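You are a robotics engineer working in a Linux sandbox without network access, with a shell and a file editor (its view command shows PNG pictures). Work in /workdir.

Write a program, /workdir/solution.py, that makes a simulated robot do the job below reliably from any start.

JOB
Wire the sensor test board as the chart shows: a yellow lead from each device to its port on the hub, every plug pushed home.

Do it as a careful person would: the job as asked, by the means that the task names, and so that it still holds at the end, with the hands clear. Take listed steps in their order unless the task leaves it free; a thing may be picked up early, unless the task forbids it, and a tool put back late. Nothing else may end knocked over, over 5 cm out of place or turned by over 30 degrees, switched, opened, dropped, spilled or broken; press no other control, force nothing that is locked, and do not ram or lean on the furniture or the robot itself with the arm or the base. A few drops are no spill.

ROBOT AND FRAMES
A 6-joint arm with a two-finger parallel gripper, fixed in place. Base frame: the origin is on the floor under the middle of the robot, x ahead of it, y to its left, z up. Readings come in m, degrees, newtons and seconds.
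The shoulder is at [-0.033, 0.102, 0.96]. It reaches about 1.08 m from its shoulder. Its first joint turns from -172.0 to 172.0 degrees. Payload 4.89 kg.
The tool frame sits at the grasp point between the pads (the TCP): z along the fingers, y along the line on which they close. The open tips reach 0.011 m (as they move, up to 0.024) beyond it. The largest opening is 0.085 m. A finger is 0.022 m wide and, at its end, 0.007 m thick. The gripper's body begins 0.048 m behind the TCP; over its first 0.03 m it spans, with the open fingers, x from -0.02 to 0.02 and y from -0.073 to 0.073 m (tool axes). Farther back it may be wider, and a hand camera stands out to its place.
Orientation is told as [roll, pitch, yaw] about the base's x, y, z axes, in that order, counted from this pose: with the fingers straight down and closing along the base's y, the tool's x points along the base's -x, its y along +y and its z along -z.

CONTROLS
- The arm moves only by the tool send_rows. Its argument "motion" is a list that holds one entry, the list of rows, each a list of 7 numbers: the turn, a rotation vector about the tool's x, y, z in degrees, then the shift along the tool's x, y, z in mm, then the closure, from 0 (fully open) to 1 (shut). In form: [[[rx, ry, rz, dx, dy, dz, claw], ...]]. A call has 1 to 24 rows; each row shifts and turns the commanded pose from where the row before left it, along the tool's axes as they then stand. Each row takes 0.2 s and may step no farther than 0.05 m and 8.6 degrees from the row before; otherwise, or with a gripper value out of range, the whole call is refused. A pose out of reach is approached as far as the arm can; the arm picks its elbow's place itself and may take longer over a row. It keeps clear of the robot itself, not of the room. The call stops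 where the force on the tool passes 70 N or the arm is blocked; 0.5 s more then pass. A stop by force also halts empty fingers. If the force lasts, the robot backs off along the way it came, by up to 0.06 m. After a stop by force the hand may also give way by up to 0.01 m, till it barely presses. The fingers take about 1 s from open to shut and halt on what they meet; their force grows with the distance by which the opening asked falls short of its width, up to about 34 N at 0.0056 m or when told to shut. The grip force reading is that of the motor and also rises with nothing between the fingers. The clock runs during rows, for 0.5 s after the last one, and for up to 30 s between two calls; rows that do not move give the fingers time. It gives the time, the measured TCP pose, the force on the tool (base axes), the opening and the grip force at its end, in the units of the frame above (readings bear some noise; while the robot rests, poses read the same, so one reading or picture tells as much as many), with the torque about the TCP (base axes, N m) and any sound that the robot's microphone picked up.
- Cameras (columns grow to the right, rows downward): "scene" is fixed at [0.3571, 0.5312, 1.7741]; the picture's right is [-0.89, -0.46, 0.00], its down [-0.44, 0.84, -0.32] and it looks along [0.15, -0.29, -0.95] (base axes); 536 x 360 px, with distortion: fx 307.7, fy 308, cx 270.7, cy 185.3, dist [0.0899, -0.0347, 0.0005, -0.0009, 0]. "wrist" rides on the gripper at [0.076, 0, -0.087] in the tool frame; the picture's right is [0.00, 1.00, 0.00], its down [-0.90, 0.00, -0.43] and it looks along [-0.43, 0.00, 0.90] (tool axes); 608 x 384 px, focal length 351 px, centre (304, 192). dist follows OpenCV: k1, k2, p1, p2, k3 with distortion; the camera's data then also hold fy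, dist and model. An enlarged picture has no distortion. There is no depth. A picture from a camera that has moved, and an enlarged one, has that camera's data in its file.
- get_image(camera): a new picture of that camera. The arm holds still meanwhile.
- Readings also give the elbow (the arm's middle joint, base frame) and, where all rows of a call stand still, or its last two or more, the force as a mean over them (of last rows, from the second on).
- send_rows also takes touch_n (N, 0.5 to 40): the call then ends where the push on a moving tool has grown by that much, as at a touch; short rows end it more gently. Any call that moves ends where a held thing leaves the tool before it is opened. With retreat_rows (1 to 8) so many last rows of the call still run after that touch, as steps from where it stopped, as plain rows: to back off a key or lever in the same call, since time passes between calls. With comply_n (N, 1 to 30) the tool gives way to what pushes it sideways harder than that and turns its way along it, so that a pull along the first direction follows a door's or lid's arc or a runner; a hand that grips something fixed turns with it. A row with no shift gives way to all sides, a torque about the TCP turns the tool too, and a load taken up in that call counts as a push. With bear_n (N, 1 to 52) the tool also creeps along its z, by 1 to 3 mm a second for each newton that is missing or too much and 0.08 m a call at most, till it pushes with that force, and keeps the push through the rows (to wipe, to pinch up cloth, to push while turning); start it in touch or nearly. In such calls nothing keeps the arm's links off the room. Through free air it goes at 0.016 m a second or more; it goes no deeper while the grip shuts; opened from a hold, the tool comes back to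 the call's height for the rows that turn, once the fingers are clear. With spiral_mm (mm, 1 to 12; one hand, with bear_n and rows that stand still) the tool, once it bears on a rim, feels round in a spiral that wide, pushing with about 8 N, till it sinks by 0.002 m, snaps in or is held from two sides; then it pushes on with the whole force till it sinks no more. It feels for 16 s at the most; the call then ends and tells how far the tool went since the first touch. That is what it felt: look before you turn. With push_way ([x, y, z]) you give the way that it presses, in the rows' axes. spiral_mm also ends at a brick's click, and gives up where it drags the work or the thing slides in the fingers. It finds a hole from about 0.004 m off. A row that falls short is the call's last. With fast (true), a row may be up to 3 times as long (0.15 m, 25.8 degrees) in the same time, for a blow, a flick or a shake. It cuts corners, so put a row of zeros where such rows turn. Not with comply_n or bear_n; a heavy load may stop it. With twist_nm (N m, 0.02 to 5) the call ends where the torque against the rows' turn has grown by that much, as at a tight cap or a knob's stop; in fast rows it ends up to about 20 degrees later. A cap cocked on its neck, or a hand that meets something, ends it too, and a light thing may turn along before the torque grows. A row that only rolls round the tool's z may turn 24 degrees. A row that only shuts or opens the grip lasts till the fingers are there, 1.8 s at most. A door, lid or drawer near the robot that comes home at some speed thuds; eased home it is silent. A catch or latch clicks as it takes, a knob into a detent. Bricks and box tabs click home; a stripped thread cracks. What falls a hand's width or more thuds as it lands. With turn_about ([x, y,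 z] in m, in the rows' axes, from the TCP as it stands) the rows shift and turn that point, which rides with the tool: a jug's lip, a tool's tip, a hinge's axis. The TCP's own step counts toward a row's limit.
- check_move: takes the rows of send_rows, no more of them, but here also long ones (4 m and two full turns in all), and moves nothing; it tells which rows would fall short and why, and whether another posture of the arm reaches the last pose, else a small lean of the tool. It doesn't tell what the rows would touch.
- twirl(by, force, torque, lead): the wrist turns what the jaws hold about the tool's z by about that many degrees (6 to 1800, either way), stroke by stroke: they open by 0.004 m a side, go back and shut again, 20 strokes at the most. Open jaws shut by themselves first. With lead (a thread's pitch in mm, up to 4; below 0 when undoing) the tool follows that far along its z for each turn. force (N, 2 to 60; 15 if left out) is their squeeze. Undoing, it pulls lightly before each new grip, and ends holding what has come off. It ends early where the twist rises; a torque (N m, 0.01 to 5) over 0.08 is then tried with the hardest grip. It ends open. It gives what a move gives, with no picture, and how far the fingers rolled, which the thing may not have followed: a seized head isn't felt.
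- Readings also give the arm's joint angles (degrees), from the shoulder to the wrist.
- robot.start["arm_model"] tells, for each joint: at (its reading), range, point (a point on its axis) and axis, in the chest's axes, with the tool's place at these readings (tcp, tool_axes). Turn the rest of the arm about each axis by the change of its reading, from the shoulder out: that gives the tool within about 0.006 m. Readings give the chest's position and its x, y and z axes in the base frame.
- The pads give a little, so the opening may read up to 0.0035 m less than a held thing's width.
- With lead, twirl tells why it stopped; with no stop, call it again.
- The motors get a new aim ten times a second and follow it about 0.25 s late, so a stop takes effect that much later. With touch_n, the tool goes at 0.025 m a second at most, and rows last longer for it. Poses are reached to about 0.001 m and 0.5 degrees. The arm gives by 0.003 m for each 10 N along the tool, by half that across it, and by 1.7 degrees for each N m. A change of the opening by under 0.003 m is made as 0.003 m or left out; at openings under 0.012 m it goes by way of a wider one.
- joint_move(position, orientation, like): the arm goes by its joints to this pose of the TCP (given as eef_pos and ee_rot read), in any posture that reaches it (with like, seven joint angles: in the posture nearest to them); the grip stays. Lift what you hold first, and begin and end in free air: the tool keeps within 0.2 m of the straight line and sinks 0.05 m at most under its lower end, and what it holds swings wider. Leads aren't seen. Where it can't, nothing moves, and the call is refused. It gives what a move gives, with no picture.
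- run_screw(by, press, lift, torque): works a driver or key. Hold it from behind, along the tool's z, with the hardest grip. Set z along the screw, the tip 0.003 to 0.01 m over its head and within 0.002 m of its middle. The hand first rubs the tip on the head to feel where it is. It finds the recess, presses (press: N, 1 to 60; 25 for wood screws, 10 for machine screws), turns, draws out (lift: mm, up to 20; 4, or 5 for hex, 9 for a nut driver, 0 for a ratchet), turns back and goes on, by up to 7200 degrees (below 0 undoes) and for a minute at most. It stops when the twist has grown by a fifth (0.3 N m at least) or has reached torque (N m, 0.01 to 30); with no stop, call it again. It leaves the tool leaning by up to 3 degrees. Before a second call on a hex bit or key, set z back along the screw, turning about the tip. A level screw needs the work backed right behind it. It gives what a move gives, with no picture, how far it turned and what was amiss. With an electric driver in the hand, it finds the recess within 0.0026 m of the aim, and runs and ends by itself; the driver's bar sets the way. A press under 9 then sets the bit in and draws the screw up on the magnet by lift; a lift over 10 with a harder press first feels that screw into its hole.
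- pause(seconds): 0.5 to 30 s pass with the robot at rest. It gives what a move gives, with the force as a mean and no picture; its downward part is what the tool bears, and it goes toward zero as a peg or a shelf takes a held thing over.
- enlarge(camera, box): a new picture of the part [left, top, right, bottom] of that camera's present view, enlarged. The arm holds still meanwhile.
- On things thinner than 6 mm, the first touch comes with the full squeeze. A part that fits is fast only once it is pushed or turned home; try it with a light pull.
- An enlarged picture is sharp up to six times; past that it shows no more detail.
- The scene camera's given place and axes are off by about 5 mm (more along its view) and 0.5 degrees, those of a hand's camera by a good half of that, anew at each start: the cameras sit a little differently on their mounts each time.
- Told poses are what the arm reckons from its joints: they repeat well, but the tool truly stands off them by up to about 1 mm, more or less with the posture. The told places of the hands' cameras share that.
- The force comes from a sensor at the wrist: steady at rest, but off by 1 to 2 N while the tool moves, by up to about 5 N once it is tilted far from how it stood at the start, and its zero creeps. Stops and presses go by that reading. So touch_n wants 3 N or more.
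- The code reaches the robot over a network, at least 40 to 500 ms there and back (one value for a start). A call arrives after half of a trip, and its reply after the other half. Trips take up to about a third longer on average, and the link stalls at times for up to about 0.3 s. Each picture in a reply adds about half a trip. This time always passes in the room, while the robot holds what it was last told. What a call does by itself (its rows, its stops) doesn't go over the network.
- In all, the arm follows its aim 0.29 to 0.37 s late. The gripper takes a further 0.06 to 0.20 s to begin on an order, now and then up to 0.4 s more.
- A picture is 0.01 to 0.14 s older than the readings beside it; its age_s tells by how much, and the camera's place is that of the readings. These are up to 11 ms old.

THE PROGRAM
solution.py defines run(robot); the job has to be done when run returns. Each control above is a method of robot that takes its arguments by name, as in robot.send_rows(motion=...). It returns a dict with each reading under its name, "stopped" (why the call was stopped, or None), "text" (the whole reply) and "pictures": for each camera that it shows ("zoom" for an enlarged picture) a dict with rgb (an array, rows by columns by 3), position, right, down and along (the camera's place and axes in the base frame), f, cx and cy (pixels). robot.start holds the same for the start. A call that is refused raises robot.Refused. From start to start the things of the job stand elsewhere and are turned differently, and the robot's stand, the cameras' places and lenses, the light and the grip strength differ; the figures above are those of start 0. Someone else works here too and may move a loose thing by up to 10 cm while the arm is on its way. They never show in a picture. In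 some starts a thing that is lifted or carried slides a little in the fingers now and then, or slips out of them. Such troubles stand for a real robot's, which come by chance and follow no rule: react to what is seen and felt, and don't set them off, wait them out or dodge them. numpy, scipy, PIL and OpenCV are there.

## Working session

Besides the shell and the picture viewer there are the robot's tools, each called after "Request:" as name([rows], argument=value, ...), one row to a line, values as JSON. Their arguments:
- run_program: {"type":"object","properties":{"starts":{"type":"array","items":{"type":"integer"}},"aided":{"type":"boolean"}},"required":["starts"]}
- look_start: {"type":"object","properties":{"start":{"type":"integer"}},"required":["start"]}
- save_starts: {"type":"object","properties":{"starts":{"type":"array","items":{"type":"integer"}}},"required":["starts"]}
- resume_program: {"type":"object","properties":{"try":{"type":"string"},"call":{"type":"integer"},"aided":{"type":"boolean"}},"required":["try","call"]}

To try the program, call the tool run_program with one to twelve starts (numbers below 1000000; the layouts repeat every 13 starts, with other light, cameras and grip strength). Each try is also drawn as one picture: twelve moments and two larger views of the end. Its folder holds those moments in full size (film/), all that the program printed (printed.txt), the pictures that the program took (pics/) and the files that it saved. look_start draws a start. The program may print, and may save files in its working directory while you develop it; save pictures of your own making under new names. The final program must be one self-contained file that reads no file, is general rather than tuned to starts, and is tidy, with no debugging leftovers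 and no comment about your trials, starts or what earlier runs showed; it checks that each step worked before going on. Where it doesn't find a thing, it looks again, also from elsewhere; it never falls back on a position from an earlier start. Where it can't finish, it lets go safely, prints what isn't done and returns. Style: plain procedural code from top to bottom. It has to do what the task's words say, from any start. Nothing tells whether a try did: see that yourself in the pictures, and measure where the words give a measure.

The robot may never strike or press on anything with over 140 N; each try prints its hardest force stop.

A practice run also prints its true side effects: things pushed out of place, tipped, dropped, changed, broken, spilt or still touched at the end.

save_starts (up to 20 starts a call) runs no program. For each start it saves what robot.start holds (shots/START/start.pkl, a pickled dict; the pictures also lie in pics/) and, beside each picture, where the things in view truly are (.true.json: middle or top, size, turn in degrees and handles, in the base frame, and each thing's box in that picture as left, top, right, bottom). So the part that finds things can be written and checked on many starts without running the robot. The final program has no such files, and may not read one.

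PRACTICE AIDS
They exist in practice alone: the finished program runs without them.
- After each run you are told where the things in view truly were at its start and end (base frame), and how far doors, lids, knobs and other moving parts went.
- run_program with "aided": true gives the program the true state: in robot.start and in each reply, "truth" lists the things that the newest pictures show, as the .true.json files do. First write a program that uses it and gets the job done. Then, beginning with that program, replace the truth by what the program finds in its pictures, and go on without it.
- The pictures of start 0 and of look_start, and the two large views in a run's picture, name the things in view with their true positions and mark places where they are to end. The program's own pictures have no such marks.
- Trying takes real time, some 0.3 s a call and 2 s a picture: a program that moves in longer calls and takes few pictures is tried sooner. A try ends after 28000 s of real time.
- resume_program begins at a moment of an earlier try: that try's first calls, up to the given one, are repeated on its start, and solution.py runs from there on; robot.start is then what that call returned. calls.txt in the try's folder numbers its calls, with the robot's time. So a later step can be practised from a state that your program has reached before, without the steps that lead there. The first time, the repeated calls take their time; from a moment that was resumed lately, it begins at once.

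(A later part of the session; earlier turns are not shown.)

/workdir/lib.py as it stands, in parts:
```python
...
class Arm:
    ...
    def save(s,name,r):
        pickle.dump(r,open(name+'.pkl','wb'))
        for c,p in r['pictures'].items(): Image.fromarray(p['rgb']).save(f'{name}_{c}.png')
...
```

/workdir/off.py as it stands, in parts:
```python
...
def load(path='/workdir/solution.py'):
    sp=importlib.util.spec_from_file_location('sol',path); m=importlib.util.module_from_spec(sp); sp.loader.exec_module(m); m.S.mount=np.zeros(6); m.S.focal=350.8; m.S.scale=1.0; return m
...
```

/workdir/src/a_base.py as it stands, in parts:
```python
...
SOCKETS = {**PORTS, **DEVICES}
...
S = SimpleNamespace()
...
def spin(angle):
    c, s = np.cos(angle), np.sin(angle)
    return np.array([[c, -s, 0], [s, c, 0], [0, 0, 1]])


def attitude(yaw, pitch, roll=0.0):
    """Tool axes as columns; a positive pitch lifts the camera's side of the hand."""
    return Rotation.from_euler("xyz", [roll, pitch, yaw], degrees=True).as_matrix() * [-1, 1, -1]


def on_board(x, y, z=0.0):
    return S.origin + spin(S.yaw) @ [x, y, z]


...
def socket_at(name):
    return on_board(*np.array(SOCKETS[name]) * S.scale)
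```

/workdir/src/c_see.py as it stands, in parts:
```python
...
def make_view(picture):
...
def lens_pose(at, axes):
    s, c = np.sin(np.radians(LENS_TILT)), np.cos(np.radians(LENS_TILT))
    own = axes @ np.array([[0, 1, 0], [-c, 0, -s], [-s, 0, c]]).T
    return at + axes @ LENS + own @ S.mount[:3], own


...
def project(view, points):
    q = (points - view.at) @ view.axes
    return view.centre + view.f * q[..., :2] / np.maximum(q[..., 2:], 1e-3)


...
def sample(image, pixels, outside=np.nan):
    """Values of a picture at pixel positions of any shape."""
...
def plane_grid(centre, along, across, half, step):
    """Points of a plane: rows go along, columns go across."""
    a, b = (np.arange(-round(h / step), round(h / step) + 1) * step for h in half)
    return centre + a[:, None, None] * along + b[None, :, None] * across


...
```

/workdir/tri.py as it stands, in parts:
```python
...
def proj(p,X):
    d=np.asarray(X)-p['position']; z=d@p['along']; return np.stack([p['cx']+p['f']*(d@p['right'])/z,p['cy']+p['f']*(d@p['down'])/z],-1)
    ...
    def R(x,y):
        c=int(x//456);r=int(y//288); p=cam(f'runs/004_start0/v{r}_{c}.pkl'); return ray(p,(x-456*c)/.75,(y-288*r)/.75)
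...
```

```bash
cd /workdir; ls; ls src runs; wc -l src/*; cat src/a_base.py src/b_move.py
```

```text
__pycache__
build.py
lib.py
mont.py
off.py
pics
runs
shots
solution.py
src
start0
t.py
t2.py
tri.py
v
runs:
002_start1
003_start0
004_start0
005_start0
006_start0
007_start0
008_start0
008_start1
008_start10
008_start11
008_start2
008_start3
008_start4
008_start5
008_start6
008_start7
008_start8
008_start9
009_start0
009_start8
010_start0
010_start1
010_start3
010_start4
010_start6

src:
a_base.py
b_move.py
c_see.py
z_test1.py
zz_debug.py
   77 src/a_base.py
   41 src/b_move.py
  243 src/c_see.py
   25 src/z_test1.py
    4 src/zz_debug.py
  390 total
"""Wire the sensor test board: one yellow lead from each device to its port on the hub."""
from types import SimpleNamespace

import cv2
import numpy as np
from scipy import ndimage
from scipy.optimize import least_squares, linear_sum_assignment
from scipy.spatial.transform import Rotation

UP = np.array([0.0, 0.0, 1.0])

# The board, in its own frame: x to the back, y to the left, origin amid the hub at socket level.
PORTS = {n + 1: (0.0225 if n < 4 else -0.0225, 0.0675 - 0.045 * (n % 4)) for n in range(8)}
DEVICES = {"NEST A": (0.092, 0.138), "NEST B": (0.092, 0.046), "BELT": (0.092, -0.046),
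           "READY": (0.092, -0.138), "AIR": (-0.092, 0.112), "GATE": (-0.092, 0.0),
           "CLAMP": (-0.092, -0.112)}
SOCKETS = {**PORTS, **DEVICES}
SOCKET_HEIGHT = 0.037
PLATE_HEIGHT = 0.004

# The chart: its size, its lean, the hub drawing on it and the colours that stand for the devices.
CHART_SIZE = (0.42, 0.30)
CHART_LEAN = np.radians(30)
DRAWING_AT = (0.139, 0.138)
DRAWING_SIZE = (0.129, 0.078)
COLOURS = {"NEST A": (0.25, 0.48, 0.92), "NEST B": (1.05, 0.58, 0.2), "BELT": (0.98, 0.25, 0.28),
           "READY": (0.27, 0.76, 0.4), "AIR": (0.66, 0.68, 0.72), "GATE": (1.08, 1.08, 1.08),
           "CLAMP": (0.56, 0.31, 0.76), None: (0.28, 0.28, 0.3)}

# A plug, along its axis from the face that meets the socket.
PIN, BAND, BODY, TAIL = 0.009, (0.0024, 0.0082), 0.029, 0.039
RADIUS = 0.007
CORD = 0.30

# The hand.
LENS = np.array([0.076, 0.0, -0.087])
LENS_TILT = 25.5
FINGER_TIP, FINGER_HALF = 0.0235, 0.011
PICTURE = (608, 384)
FINGER_ROW = 222

S = SimpleNamespace()


class Trouble(Exception):
    """A step did not work."""


# ---------------------------------------------------------------- geometry

def unit(v):
    v = np.asarray(v, float)
    return v / np.maximum(np.linalg.norm(v, axis=-1, keepdims=True), 1e-12)


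def spin(angle):
    c, s = np.cos(angle), np.sin(angle)
    return np.array([[c, -s, 0], [s, c, 0], [0, 0, 1]])


def attitude(yaw, pitch, roll=0.0):
    """Tool axes as columns; a positive pitch lifts the camera's side of the hand."""
    return Rotation.from_euler("xyz", [roll, pitch, yaw], degrees=True).as_matrix() * [-1, 1, -1]


def on_board(x, y, z=0.0):
    return S.origin + spin(S.yaw) @ [x, y, z]


def to_board(points):
    return (np.asarray(points) - S.origin) @ spin(S.yaw)


def socket_at(name):
    return on_board(*np.array(SOCKETS[name]) * S.scale)


# ---------------------------------------------------------------- moving

def note(reply):
    """Take over the readings of a reply, and keep what was heard."""
    S.reply = reply
    S.at = np.array(reply["eef_pos"], float)
    roll, pitch, yaw = reply["ee_rot"]
    S.axes = attitude(yaw, pitch, roll)
    S.heard += " " + str(reply.get("heard") or "")
    if reply["stopped"]:
        S.aim = (S.at, S.axes)
    return reply


def glide(poses, step=0.035, turn=8.0, **options):
    """Go through the poses on straight lines; tells whether the end was reached."""
    rows = []
    at, axes = S.aim
    for goal, goal_axes in poses:
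        twist = Rotation.from_matrix(axes.T @ goal_axes).as_rotvec()
        n = int(np.ceil(max(np.linalg.norm(goal - at) / step, np.degrees(np.linalg.norm(twist)) / turn, 1e-6)))
        for k in range(n):
            now = axes @ Rotation.from_rotvec(twist * k / n).as_matrix()
            rows.append([float(v) for v in (*np.degrees(twist / n), *((goal - at) @ now * 1000 / n), S.claw)])
        at, axes = goal, goal_axes
    calls = -(-len(rows) // 24)
    for part in np.array_split(np.array(rows), calls):
        if note(S.robot.send_rows(motion=[part.tolist()], **options))["stopped"]:
            log("stopped", S.reply["stopped"][:70], S.reply["contact_force"])
            return False
    S.aim = (at, axes)
    return True


def set_grip(width):
    S.claw = float(np.clip(1 - width / 0.085, 0, 1))
    note(S.robot.send_rows(motion=[[[0, 0, 0, 0, 0, 0, S.claw]]]))


def travel(at, axes):
    glide([(at, axes)])
```

```bash
cd /workdir; cat src/c_see.py src/z_test1.py src/zz_debug.py build.py off.py mont.py tri.py
```

```text
# ---------------------------------------------------------------- pictures

def mounted(view, mount):
    """Place and axes of the camera of a picture, with the mount's error taken out."""
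    return view.told_at + view.told_axes @ mount[:3], view.told_axes @ Rotation.from_rotvec(mount[3:]).as_matrix()


def make_view(picture):
    axes = np.array([picture["right"], picture["down"], picture["along"]], float).T
    view = SimpleNamespace(rgb=np.asarray(picture["rgb"], np.float32), f=float(picture["f"]),
                           centre=np.array([picture["cx"], picture["cy"]], float),
                           told_at=np.array(picture["position"], float),
                           told_axes=Rotation.from_matrix(axes).as_matrix())
    view.at, view.axes = mounted(view, S.mount)
    return view


def look(target=None, span=None):
    """A picture from the hand; with a target, enlarged to show about span metres around it."""
    box = [0, 0, *PICTURE]
    if target is not None:
        at, axes = lens_pose(S.at, S.axes)
        q = (target - at) @ axes
        size = np.array(PICTURE) * np.clip(S.focal * span / q[2] / PICTURE[0], 1 / 6, 1)
        corner = np.clip(S.focal * q[:2] / q[2] + (PICTURE - size) / 2, 0, PICTURE - size)
        box = [int(round(v)) for v in (*corner, *(corner + size))]
    return make_view(S.robot.enlarge(camera="wrist", box=box)["pictures"]["zoom"])


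def lens_pose(at, axes):
    s, c = np.sin(np.radians(LENS_TILT)), np.cos(np.radians(LENS_TILT))
    own = axes @ np.array([[0, 1, 0], [-c, 0, -s], [-s, 0, c]]).T
    return at + axes @ LENS + own @ S.mount[:3], own


def viewpoint(target, yaw, pitch, distance, row=130):
    """The tool pose from which the target shows in the middle column at the given row."""
    axes = attitude(yaw, pitch)
    sight = lens_pose(np.zeros(3), axes)[1] @ unit([0, row - PICTURE[1] / 2, S.focal])
    return target - distance * sight - axes @ LENS, axes


def project(view, points):
    q = (points - view.at) @ view.axes
    return view.centre + view.f * q[..., :2] / np.maximum(q[..., 2:], 1e-3)


def sight_line(view, pixels):
    q = (np.asarray(pixels, float) - view.centre) / view.f
    return unit(np.concatenate([q, np.ones_like(q[..., :1])], -1) @ view.axes.T)


def sample(image, pixels, outside=np.nan):
    """Values of a picture at pixel positions of any shape."""
    flat = np.asarray(pixels, np.float32).reshape(-1, 2) - 0.5
    grid = np.resize(flat, (-(-len(flat) // 1024), 1024, 2))
    values = cv2.remap(image, grid, None, cv2.INTER_LINEAR, borderMode=cv2.BORDER_CONSTANT,
                       borderValue=(outside,) * 4)
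    return values.reshape(-1, *image.shape[2:])[:len(flat)].reshape(*np.shape(pixels)[:-1], *image.shape[2:])


def plane_grid(centre, along, across, half, step):
    """Points of a plane: rows go along, columns go across."""
    a, b = (np.arange(-round(h / step), round(h / step) + 1) * step for h in half)
    return centre + a[:, None, None] * along + b[None, :, None] * across


def flatten(view, image, grid):
    values = sample(image, project(view, grid))
    missing = np.isnan(values)
    return np.where(missing, 0 if missing.all() else np.nanmean(values), values).astype(np.float32)


def best_match(image, pattern):
    """Likeness and place (row, column) of the pattern's middle in the image."""
    rows, cols = np.indices(image.shape)
    never_flat = (image + 4.0 * ((rows + cols) % 2)).astype(np.float32)
    scores = cv2.matchTemplate(never_flat, pattern.astype(np.float32), cv2.TM_CCOEFF_NORMED)
    row, col = np.unravel_index(scores.argmax(), scores.shape)
    return float(scores[row, col]), (row + pattern.shape[0] // 2, col + pattern.shape[1] // 2)


# ---------------------------------------------------------------- the board and the chart

def ring_pattern(distance, soft):
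    return np.clip((0.0083 - distance) / soft + 0.5, 0, 1) * np.clip((distance - 0.0032) / soft + 0.5, 0, 1)


def hub_pattern(step):
    """The hub's top: a light ring and a digit for each port."""
    grid = plane_grid(np.zeros(3), np.eye(3)[0], np.eye(3)[1], (0.039, 0.087), step)
    pattern = np.zeros(grid.shape[:2])
    for port in PORTS.values():
        pattern += ring_pattern(np.linalg.norm(grid[..., :2] - port, axis=-1), step)
        pattern += 0.6 * np.all(np.abs(grid[..., :2] - port - [-0.008, 0.017]) < [0.009, 0.005], axis=-1)
    return pattern


def match_hub(view, near, half, step, heights, yaws):
    """The best place, height and turn of the hub in a picture, with its likeness."""
    grey = cv2.GaussianBlur(view.rgb.mean(2), (0, 0), 0.7)
    pattern = cv2.GaussianBlur(hub_pattern(step), (0, 0), 0.6)
    best = (0.0, near, 0.0)
    for height in heights:
        centre = view.at + (near - view.at) * (height - view.at[2]) / (near[2] - view.at[2])
        for yaw in yaws:
            grid = plane_grid(centre, spin(yaw)[:, 0], spin(yaw)[:, 1], half, step)
            score, place = best_match(flatten(view, grey, grid), pattern)
            if score > best[0]:
                best = (score, grid[place], yaw)
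    return best


def find_rings(view):
    """Pixels of the hub's ports in a picture."""
    grey = view.rgb.mean(2)
    step = 0.0002
    patch = plane_grid(np.zeros(3), np.eye(3)[0], np.eye(3)[1], (0.011, 0.011), step)
    pattern = ring_pattern(np.linalg.norm(patch, axis=-1), 0.0008)
    found = {}
    for port in PORTS:
        grid = plane_grid(socket_at(port), np.eye(3)[0], np.eye(3)[1], (0.021, 0.021), step)
        score, place = best_match(flatten(view, grey, grid), pattern)
        if score > 0.7:
            found[port] = project(view, grid[place])
    return found


def fit_board(sightings):
    """Fit the board's pose and the camera's mount to the ports as seen from several sides."""
    def misses(x):
        out = [x[4:7] / 0.003, x[7:10] / 0.006, (x[10:11] - 1) / 0.04, x[11:] / 0.0004]
        for k, (view, found) in enumerate(sightings):
            at, axes = mounted(view, x[4:10])
            points = np.array([(*PORTS[p], 0) for p in found]) @ spin(x[3]).T * x[10] + x[:3]
            q = (points - at - x[11 + 3 * k:14 + 3 * k]) @ axes
            seen = (np.array(list(found.values())) - view.centre) / view.f
            out.append((q[:, :2] - seen * q[:, 2:]).ravel() / 0.00015)
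        return np.concatenate(out)

    first = np.concatenate([S.origin, [S.yaw], S.mount, [S.scale], np.zeros(3 * len(sightings))])
    x = least_squares(misses, first, loss="soft_l1", f_scale=2.0, x_scale=0.001).x
    S.origin, S.yaw, S.mount, S.scale = x[:3], x[3], x[4:10], x[10]
    S.table = S.origin[2] - SOCKET_HEIGHT


def spot_board(near):
    """Look down on a place; if the hub shows there, take its pose from that picture."""
    travel(*viewpoint(near, np.degrees(np.arctan2(near[1], near[0])) / 2, 5, 0.6))
    view = look()
    score, place, yaw = match_hub(view, near, (0.36, 0.5), 0.004, near[2] + np.arange(-0.06, 0.07, 0.03),
                                  np.radians(np.arange(-180, 180, 5)))
    if score < 0.55:
        return None
    close = look(place, 0.36)
    score, S.origin, S.yaw = match_hub(close, place, (0.075, 0.125), 0.0015,
                                       place[2] + np.arange(-0.09, 0.1, 0.015),
                                       yaw + np.radians(np.arange(-6, 7, 2)))
    found = find_rings(close)
    return (close, found) if len(found) >= 6 else None


def survey_board():
    """Find the board, then measure it and the camera's mount from several sides."""
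    scene = S.robot.start["pictures"]["scene"]
    level = S.chest[2] - 0.18
    at, along = np.array(scene["position"]), np.array(scene["along"])
    aimed = at + along * (level - at[2]) / along[2]
    places = [aimed] + [[0.6 * np.cos(a), 0.6 * np.sin(a), level] for a in np.radians([20, -20, 55, -55])]
    for place in places:
        sighting = spot_board(np.array(place))
        if sighting:
            break
    else:
        raise Trouble("the board was not found")
    sightings = [sighting]
    fit_board(sightings)
    for yaw, pitch in ((0, 22), (80, 5), (70, -25), (0, -20), (-70, -25), (-80, 5)):
        travel(*viewpoint(S.origin, np.degrees(S.yaw) + yaw, pitch, 0.33))
        view = look(S.origin, 0.3)
        found = find_rings(view)
        if len(found) >= 5:
            sightings.append((view, found))
            fit_board(sightings)
    if len(sightings) < 4:
        raise Trouble("the hub could not be measured")


def chart_axes(yaw):
    """The chart's upward and rightward directions."""
    return spin(yaw) @ [np.sin(CHART_LEAN), 0, np.cos(CHART_LEAN)], spin(yaw) @ [0, -1, 0]


def match_drawing(view, near, half, step, yaws):
    """The best place and turn of the chart's hub drawing in a picture, with its likeness."""
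    grey = cv2.GaussianBlur(view.rgb.mean(2), (0, 0), 0.7)
    grid = plane_grid(np.zeros(3), np.eye(3)[0], np.eye(3)[1], np.array(DRAWING_SIZE[::-1]) / 2 + 0.015, step)
    pattern = 1.0 * np.any(np.abs(grid[..., :2]) > np.array(DRAWING_SIZE[::-1]) / 2, axis=-1)
    for port in PORTS:
        pattern += 0.55 * (np.linalg.norm(grid[..., :2] - disc_at(port), axis=-1) < 0.0138)
    best = (0.0, near, 0.0)
    for depth in np.arange(-4, 5) * step * 8:
        for yaw in yaws:
            grid = plane_grid(near + depth * unit(near - view.at), *chart_axes(yaw), half, step)
            score, place = best_match(flatten(view, grey, grid), pattern)
            if score > best[0]:
                best = (score, grid[place], yaw)
    return best


def disc_at(port):
    return np.array(PORTS[port]) * [0.0187 / 0.0225, -0.03 / 0.045]


def read_chart():
    """Find the chart and read each device's port from the colours in its hub drawing."""
    height = S.table + 0.003 + DRAWING_AT[1] * np.cos(CHART_LEAN)
    for side, pitch in ((0.03, -25), (0.2, -30), (-0.15, -30), (0.03, -15)):
        near = on_board(0.31, side, height - S.origin[2])
        travel(*viewpoint(near, np.degrees(S.yaw), pitch, 0.5, 150))
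        score, place, yaw = match_drawing(look(), near, (0.2, 0.32), 0.003, S.yaw + np.radians(np.arange(-30, 31, 6)))
        if score < 0.6:
            continue
        view = look(place, 0.25)
        score, place, yaw = match_drawing(view, place, (0.07, 0.095), 0.001, yaw + np.radians(np.arange(-8, 9, 2)))
        up, right = chart_axes(yaw)

        def colour(spots):
            return np.nanmedian(sample(view.rgb, project(view, place + np.array(spots) @ [up, right])), axis=0)

        paper = colour([(a, b) for a in (-0.048, 0.048) for b in np.linspace(-0.06, 0.06, 9)])
        beside_digit = [(a, b) for a in (-0.003, 0, 0.003) for b in (-0.0102, -0.009, 0.009, 0.0102)]
        seen = np.array([colour(disc_at(port) + beside_digit) / paper for port in PORTS])
        cost = np.linalg.norm(seen[:, None] - np.array(list(COLOURS.values())), axis=2)
        ports, names = linear_sum_assignment(np.nan_to_num(cost, nan=9.0))
        log("chart", round(score, 2), np.round(place, 3), round(np.degrees(yaw)), np.round(cost[ports, names], 2))
        if score > 0.7 and cost[ports, names].max() < 0.4:
            place = view.at + (place - view.at) * (height - view.at[2]) / (place[2] - view.at[2])
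            S.chart = (place - DRAWING_AT[0] * right - DRAWING_AT[1] * up, yaw)
            return {list(COLOURS)[n]: list(PORTS)[p] for p, n in zip(ports, names) if list(COLOURS)[n]}
    raise Trouble("the chart could not be read")



def begin(robot):
    S.robot, S.heard, S.claw, S.mount = robot, "", 0.0, np.zeros(6)
    note(robot.start)
    S.aim = (S.at, S.axes)
    S.chest = np.array(robot.start["chest position"])
    S.focal = 350.8; S.scale = 1.0

def run(robot):
    import pickle
    begin(robot)
    survey_board()
    log(S.scale,np.round(S.origin, 4), np.degrees(S.yaw), np.round(S.mount[:3]*1000, 1), np.round(np.degrees(S.mount[3:]), 2))
    log(read_chart(), S.chart)
    pickle.dump({k:v for k,v in vars(S).items() if k!='robot'},open('S.pkl','wb'))
    for yaw,pitch in ((0,22),(80,0),(-80,0)):
        travel(*viewpoint(S.origin,yaw,pitch,0.42,115)); look(S.origin,0.5)
    for i,(yaw,pitch) in enumerate([(0,0),(90,0),(0,90),(90,90)] if abs(robot.start['eef_pos'][0]-0.3855)<0.002 else []):
        travel(np.array([0.55,0.35,1.0]),attitude(yaw,0))
        travel(np.array([0.55,0.35,0.95]),attitude(yaw,pitch*0.8))
        set_grip(0.02)
        p=robot.start['pictures']['scene']; d=S.at-0.07*S.axes[:,2]-p['position']; z=d@p['along']
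        u=p['cx']+p['f']*(d@p['right'])/z; v=p['cy']+p['f']*(d@p['down'])/z; w=p['f']*0.2/z
        r=robot.enlarge(camera='scene',box=[max(0,int(u-w)),max(0,int(v-w*.67)),int(u+w),int(v+w*.67)])
        pickle.dump((r,S.reply),open(f'h{i}.pkl','wb'))


def log(*a):
    print(f"[{S.reply['time_s'] if hasattr(S, 'reply') else 0:.0f}]", *a, flush=True)
import sys,glob,re
main=sys.argv[1]
parts=sorted(glob.glob('/workdir/src/[a-y]_*.py'))
s=''.join(open(p).read() for p in parts)+open('/workdir/src/'+main).read()
s+=open('/workdir/src/zz_debug.py').read()
open('/workdir/solution.py','w').write(s)
import json,pickle,numpy as np,importlib.util,cv2
from PIL import Image
def load(path='/workdir/solution.py'):
    sp=importlib.util.spec_from_file_location('sol',path); m=importlib.util.module_from_spec(sp); sp.loader.exec_module(m); m.S.mount=np.zeros(6); m.S.focal=350.8; m.S.scale=1.0; return m
def pic(f):
    d=json.load(open(f[:-4]+'.json')); d['rgb']=np.array(Image.open(f).convert('RGB')); return d
import sys
from PIL import Image, ImageDraw
def mont(files,out,cols=2,scale=1.0):
    ims=[Image.open(f).convert('RGB') for f in files]
    w=int(max(i.width for i in ims)*scale);h=int(max(i.height for i in ims)*scale)
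    W=Image.new('RGB',(w*cols,h*((len(ims)+cols-1)//cols)))
    for k,i in enumerate(ims):
        i=i.resize((int(i.width*scale),int(i.height*scale)),Image.LANCZOS)
        ImageDraw.Draw(i).text((2,2),files[k].split('/')[-1],fill=(255,0,255))
        W.paste(i,(w*(k%cols),h*(k//cols)))
    W.save(out)
if __name__=='__main__': mont(sys.argv[4:],sys.argv[1],int(sys.argv[2]),float(sys.argv[3]))
import pickle,numpy as np
def cam(f):
    r=pickle.load(open(f,'rb')); return list(r['pictures'].values())[0]
def ray(p,u,v):
    d=p['along']+p['right']*(u-p['cx'])/p['f']+p['down']*(v-p['cy'])/p['f']; return p['position'],d/np.linalg.norm(d)
def proj(p,X):
    d=np.asarray(X)-p['position']; z=d@p['along']; return np.stack([p['cx']+p['f']*(d@p['right'])/z,p['cy']+p['f']*(d@p['down'])/z],-1)
def tri(rays):
    A=np.zeros((3,3));b=np.zeros(3)
    for o,d in rays: M=np.eye(3)-np.outer(d,d);A+=M;b+=M@o
    X=np.linalg.solve(A,b); return X,[round(1000*np.linalg.norm(np.cross(X-o,d)),1) for o,d in rays]
if __name__=='__main__':
    def R(x,y):
        c=int(x//456);r=int(y//288); p=cam(f'runs/004_start0/v{r}_{c}.pkl'); return ray(p,(x-456*c)/.75,(y-288*r)/.75)
    P={'clamp':[(131,35),(835,581),(1054,1305)],'gate':[(309,36),(826,792),(84,1138),(1032,1237)],'air':[(715,36),(1731,752),(77,949),(91,1303)],
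    'ready':[(1001,131),(1014,409),(239,593),(1247,1145),(1251,1343)],'belt':[(1146,131),(1152,410),(279,768),(1270,1046),(1270,1288)],
    'nestb':[(1292,132),(1291,410),(1221,708),(386,1119),(1296,1225)],'nesta':[(1666,132),(1659,411),(1245,816),(423,964),(422,1313)],
    'p8':[(201,146),(176,437),(702,696),(1101,1047),(1130,1298)],'p4':[(201,217),(190,511),(392,710),(1166,1056),(1184,1303)],
    'p5':[(643,146),(657,437),(1626,711),(202,1053),(214,1378)],'p1':[(643,218),(650,512),(1330,720),(279,1066),(288,1385)],
    'corner_back_left':[(1727,195),(1707,429),(1201,849),(737,872)],
    'rail_left_top':[(1704,470),(758,910),(757,1287)],'rail_left_bot':[(731,908),(733,1236)],
    'screw_bl':[(1711,178),(1695,421),(1213,835),(720,891),(728,1224)],
    'hub_c_1':[(688,255),(696,545),(1528,758),(327,1016),(332,1329)],'hub_c_5':[(688,110),(717,392),(163,994),(179,1334)],
    'hub_c_4':[(157,255),(152,544),(342,661),(1196,1090),(1210,1321)],
    'lug':[(698,182),(719,450),(246,978),(253,1301)]}
    for k,v in P.items():
        X,e=tri([R(*q) for q in v]); print(k,np.round(X,4),e)
    p=cam('runs/003_start0/a.pkl')
    for uv in [(117,61),(438,62),(438,298)]:
        o,d=ray(p,*uv); print(o+d*(0.743-o[2])/d[2])
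```

```bash
cd /workdir; python3 - <<'E'
import pickle,numpy as np
from PIL import Image
for i in range(4):
    r,rep=pickle.load(open(f'runs/010_start4/h{i}.pkl','rb'))
    p=r['pictures']['zoom']; print(p['rgb'].shape,p['f'],p['cx'],p['cy'],rep['eef_pos'],rep['ee_rot'])
    Image.fromarray(p['rgb']).save(f'v/h{i}.png')
E
python3 mont.py v/m.png 2 1.3 v/h0.png v/h1.png v/h2.png v/h3.png; ls runs/010_start0/pics; nproc; free -g
```

```text
(357, 536, 3) 1123.9 397.4 326.6 [0.5507, 0.3505, 0.9498] [0.1, -0.1, 0.1]
(357, 536, 3) 1133.7 397.0 329.5 [0.55, 0.3504, 0.9504] [-0.2, -0.2, 89.9]
(357, 536, 3) 1182.7 487.6 288.4 [0.5507, 0.3503, 0.9509] [-0.2, 71.9, -0.1]
(357, 536, 3) 1110.3 397.4 218.1 [0.5505, 0.3509, 0.9505] [-0.2, 71.8, 90.0]
000_scene.json
000_scene.png
000_wrist.json
000_wrist.png
002_zoom.json
002_zoom.png
003_zoom.json
003_zoom.png
006_zoom.json
006_zoom.png
009_zoom.json
009_zoom.png
011_zoom.json
011_zoom.png
014_zoom.json
014_zoom.png
016_zoom.json
016_zoom.png
019_zoom.json
019_zoom.png
021_zoom.json
021_zoom.png
022_zoom.json
022_zoom.png
025_zoom.json
025_zoom.png
027_zoom.json
027_zoom.png
030_zoom.json
030_zoom.png
2
               total        used        free      shared  buff/cache   available
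Mem:               3           0           3           0           0           3
Swap:              0           0           0
```

View /workdir/v/m.png

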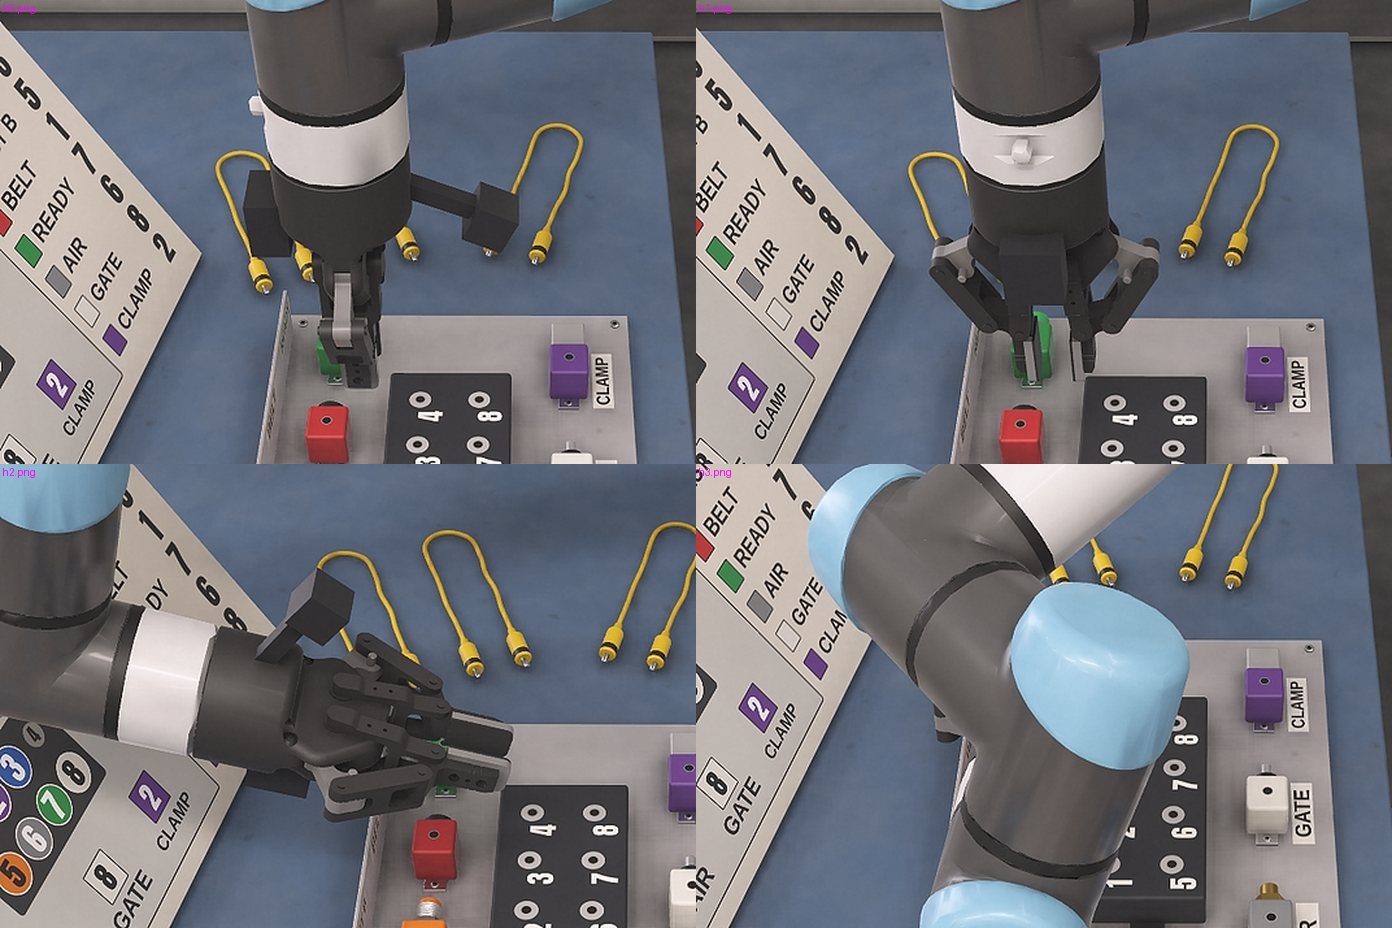

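View /workdir/start0/pics/000_scene.png

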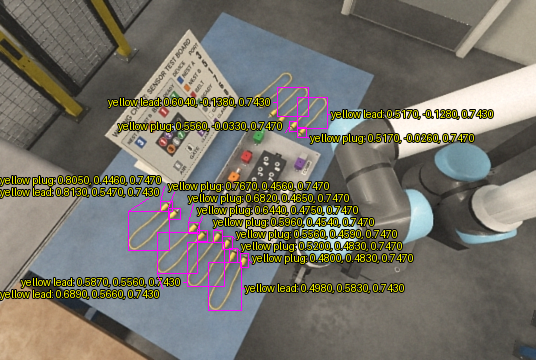

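```bash
cd /workdir; cat > t.py <<'E'
import pickle,numpy as np,cv2,off
from tri import *
m=off.load()
ims=[]
def box(c,h,R=np.eye(3)):
    P=np.array([[a,b,d] for a in(-1,1) for b in(-1,1) for d in(-1,1)])*h@R.T+c
    return [(P[i],P[j]) for i in range(8) for j in range(8) if i<j and bin(i^j).count('1')==1]
def circ(z,r):
    a=np.linspace(0,2*np.pi,25);P=np.c_[r*np.cos(a),r*np.sin(a),z+0*a];return list(zip(P[:-1],P[1:]))
own=m.lens_pose(np.zeros(3),np.eye(3))[1]
E=box(m.LENS-own[:,2]*0.014,np.array([.014,.014,.014]),own)+circ(-0.10,0.038)+circ(-0.14,0.038)+circ(-0.175,0.038)+box(np.array([-0.045,0,-0.10]),np.array([.01,.02,.025]))+box(np.array([0,0,-0.045]),np.array([.02,.065,.02]))+box(np.array([0,0.017,0.005]),np.array([.011,.007,.0185]))
for i in range(3):
    r,rep=pickle.load(open(f'runs/010_start4/h{i}.pkl','rb'))
    p=r['pictures']['zoom']; im=cv2.resize(p['rgb'],None,fx=2,fy=2,interpolation=cv2.INTER_CUBIC)
    im=(255*(im/255.)**0.7).astype(np.uint8)
    ro,pi,ya=rep['ee_rot'];A=m.attitude(ya,pi,ro);at=np.array(rep['eef_pos'])
    for a,b in E:
        u=proj(p,np.array([at+A@a,at+A@b]))*2
        cv2.line(im,tuple(int(x) for x in u[0]),tuple(int(x) for x in u[1]),(0,255,0),1)
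    ims.append(im[:700,200:900] if i<2 else im[:700,100:800])
cv2.imwrite('v/m.png',np.hstack(ims)[...,::-1])
E
python3 t.py; python3 mont.py v/m2.png 3 1 runs/010_start0/pics/0{25,27,30}_zoom.png runs/010_start1/pics/0{25,27,30}_zoom.png 2>&1 | tail -1; ls runs/010_start1/pics | tail -6
```

```text
FileNotFoundError: [Errno 2] No such file or directory: 'runs/010_start1/pics/025_zoom.png'
024_zoom.json
024_zoom.png
027_zoom.json
027_zoom.png
030_zoom.json
030_zoom.png
```

View /workdir/v/m.png

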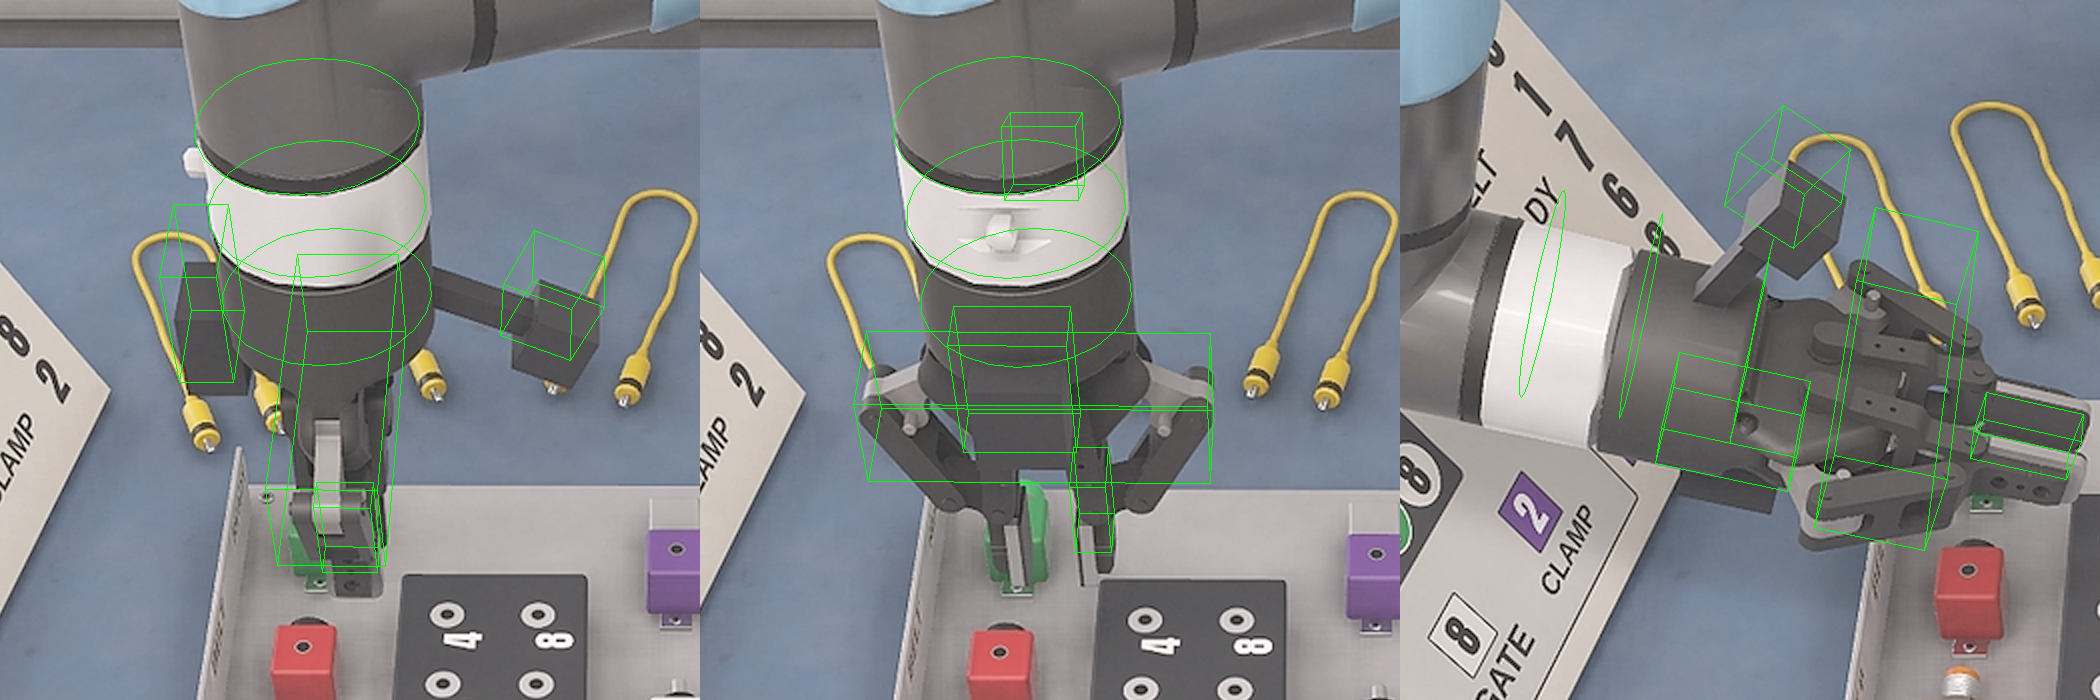

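```bash
cd /workdir; python3 - <<'E'
import re
p='src/a_base.py';s=open(p).read()
s=s.replace("(0.0225 if n < 4 else -0.0225, 0.0675 - 0.045 * (n % 4))","(0.022 if n < 4 else -0.022, 0.066 - 0.044 * (n % 4))")
s=s.replace('''{"NEST A": (0.092, 0.138), "NEST B": (0.092, 0.046), "BELT": (0.092, -0.046),
           "READY": (0.092, -0.138), "AIR": (-0.092, 0.112), "GATE": (-0.092, 0.0),
           "CLAMP": (-0.092, -0.112)}''','''{"NEST A": (0.09, 0.135), "NEST B": (0.09, 0.045), "BELT": (0.09, -0.045),
           "READY": (0.09, -0.135), "AIR": (-0.09, 0.11), "GATE": (-0.09, 0.0),
           "CLAMP": (-0.09, -0.11)}''')
s=s.replace("on_board(*np.array(SOCKETS[name]) * S.scale)","on_board(*SOCKETS[name])")
open(p,'w').write(s)
p='src/c_see.py';s=open(p).read()
s=s.replace("(x[10:11] - 1) / 0.04, x[11:] / 0.0004","x[10:] / 0.0004").replace(".T * x[10] + x[:3]",".T + x[:3]").replace("x[11 + 3 * k:14 + 3 * k]","x[10 + 3 * k:13 + 3 * k]").replace("S.mount, [S.scale], np","S.mount, np").replace("S.origin, S.yaw, S.mount, S.scale = x[:3], x[3], x[4:10], x[10]","S.origin, S.yaw, S.mount = x[:3], x[3], x[4:10]").replace("[0.0187 / 0.0225, -0.03 / 0.045]","[0.0187 / 0.022, -0.03 / 0.044]")
open(p,'w').write(s)
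E
python3 build.py z_test1.py
cat > t.py <<'E'
import pickle,numpy as np,cv2,off,glob
m=off.load();S=m.S
rows=[]
for st in (0,1,3,4,6):
    d=pickle.load(open(f'runs/010_start{st}/S.pkl','rb')); vars(S).update(d)
    fs=sorted(glob.glob(f'runs/010_start{st}/pics/*zoom.png'))
    if st==4: fs=fs[:-4]
    print(st,np.round(S.origin,4),np.degrees(S.yaw),np.round(S.mount*1000,1))
    for f in fs[-3:]:
        v=m.make_view(off.pic(f)); row=[]
        for n in list(m.DEVICES)+[1,8]:
            g=m.plane_grid(m.socket_at(n),-m.spin(S.yaw)[:,0],-m.spin(S.yaw)[:,1],(0.012,0.012),0.0002)
            im=np.nan_to_num(m.sample(v.rgb,m.project(v,g))).astype(np.uint8).copy()
            cv2.circle(im,(60,60),16,(0,255,0),1); row.append(im)
        rows.append(np.hstack(row))
cv2.imwrite('v/m.png',np.hstack([np.vstack(rows[:6]),np.vstack(rows[6:12])])[...,::-1])
E
python3 t.py
```

```text
0 [0.5538 0.2098 0.7781] -0.04248535897705231 [ 1.3  0.5  5.4  1.1 -0.7 -3.3]
1 [0.7045 0.2089 0.7782] 0.06712206966227115 [-0.7 -0.1  2.6  2.3 -1.1  1. ]
3 [0.6548 0.2095 0.7779] 0.02210831988607303 [ 1.   2.7 -1.3 -3.1  0.1  0.4]
4 [0.5043 0.3092 0.7786] 0.013823420642371164 [-0.6 -1.5 -2.1  4.  -1.1 -1.8]
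6 [0.556  0.209  0.7784] 0.01328551789404577 [ 1.8 -1.3  4.7  1.3  1.7  3.9]
```

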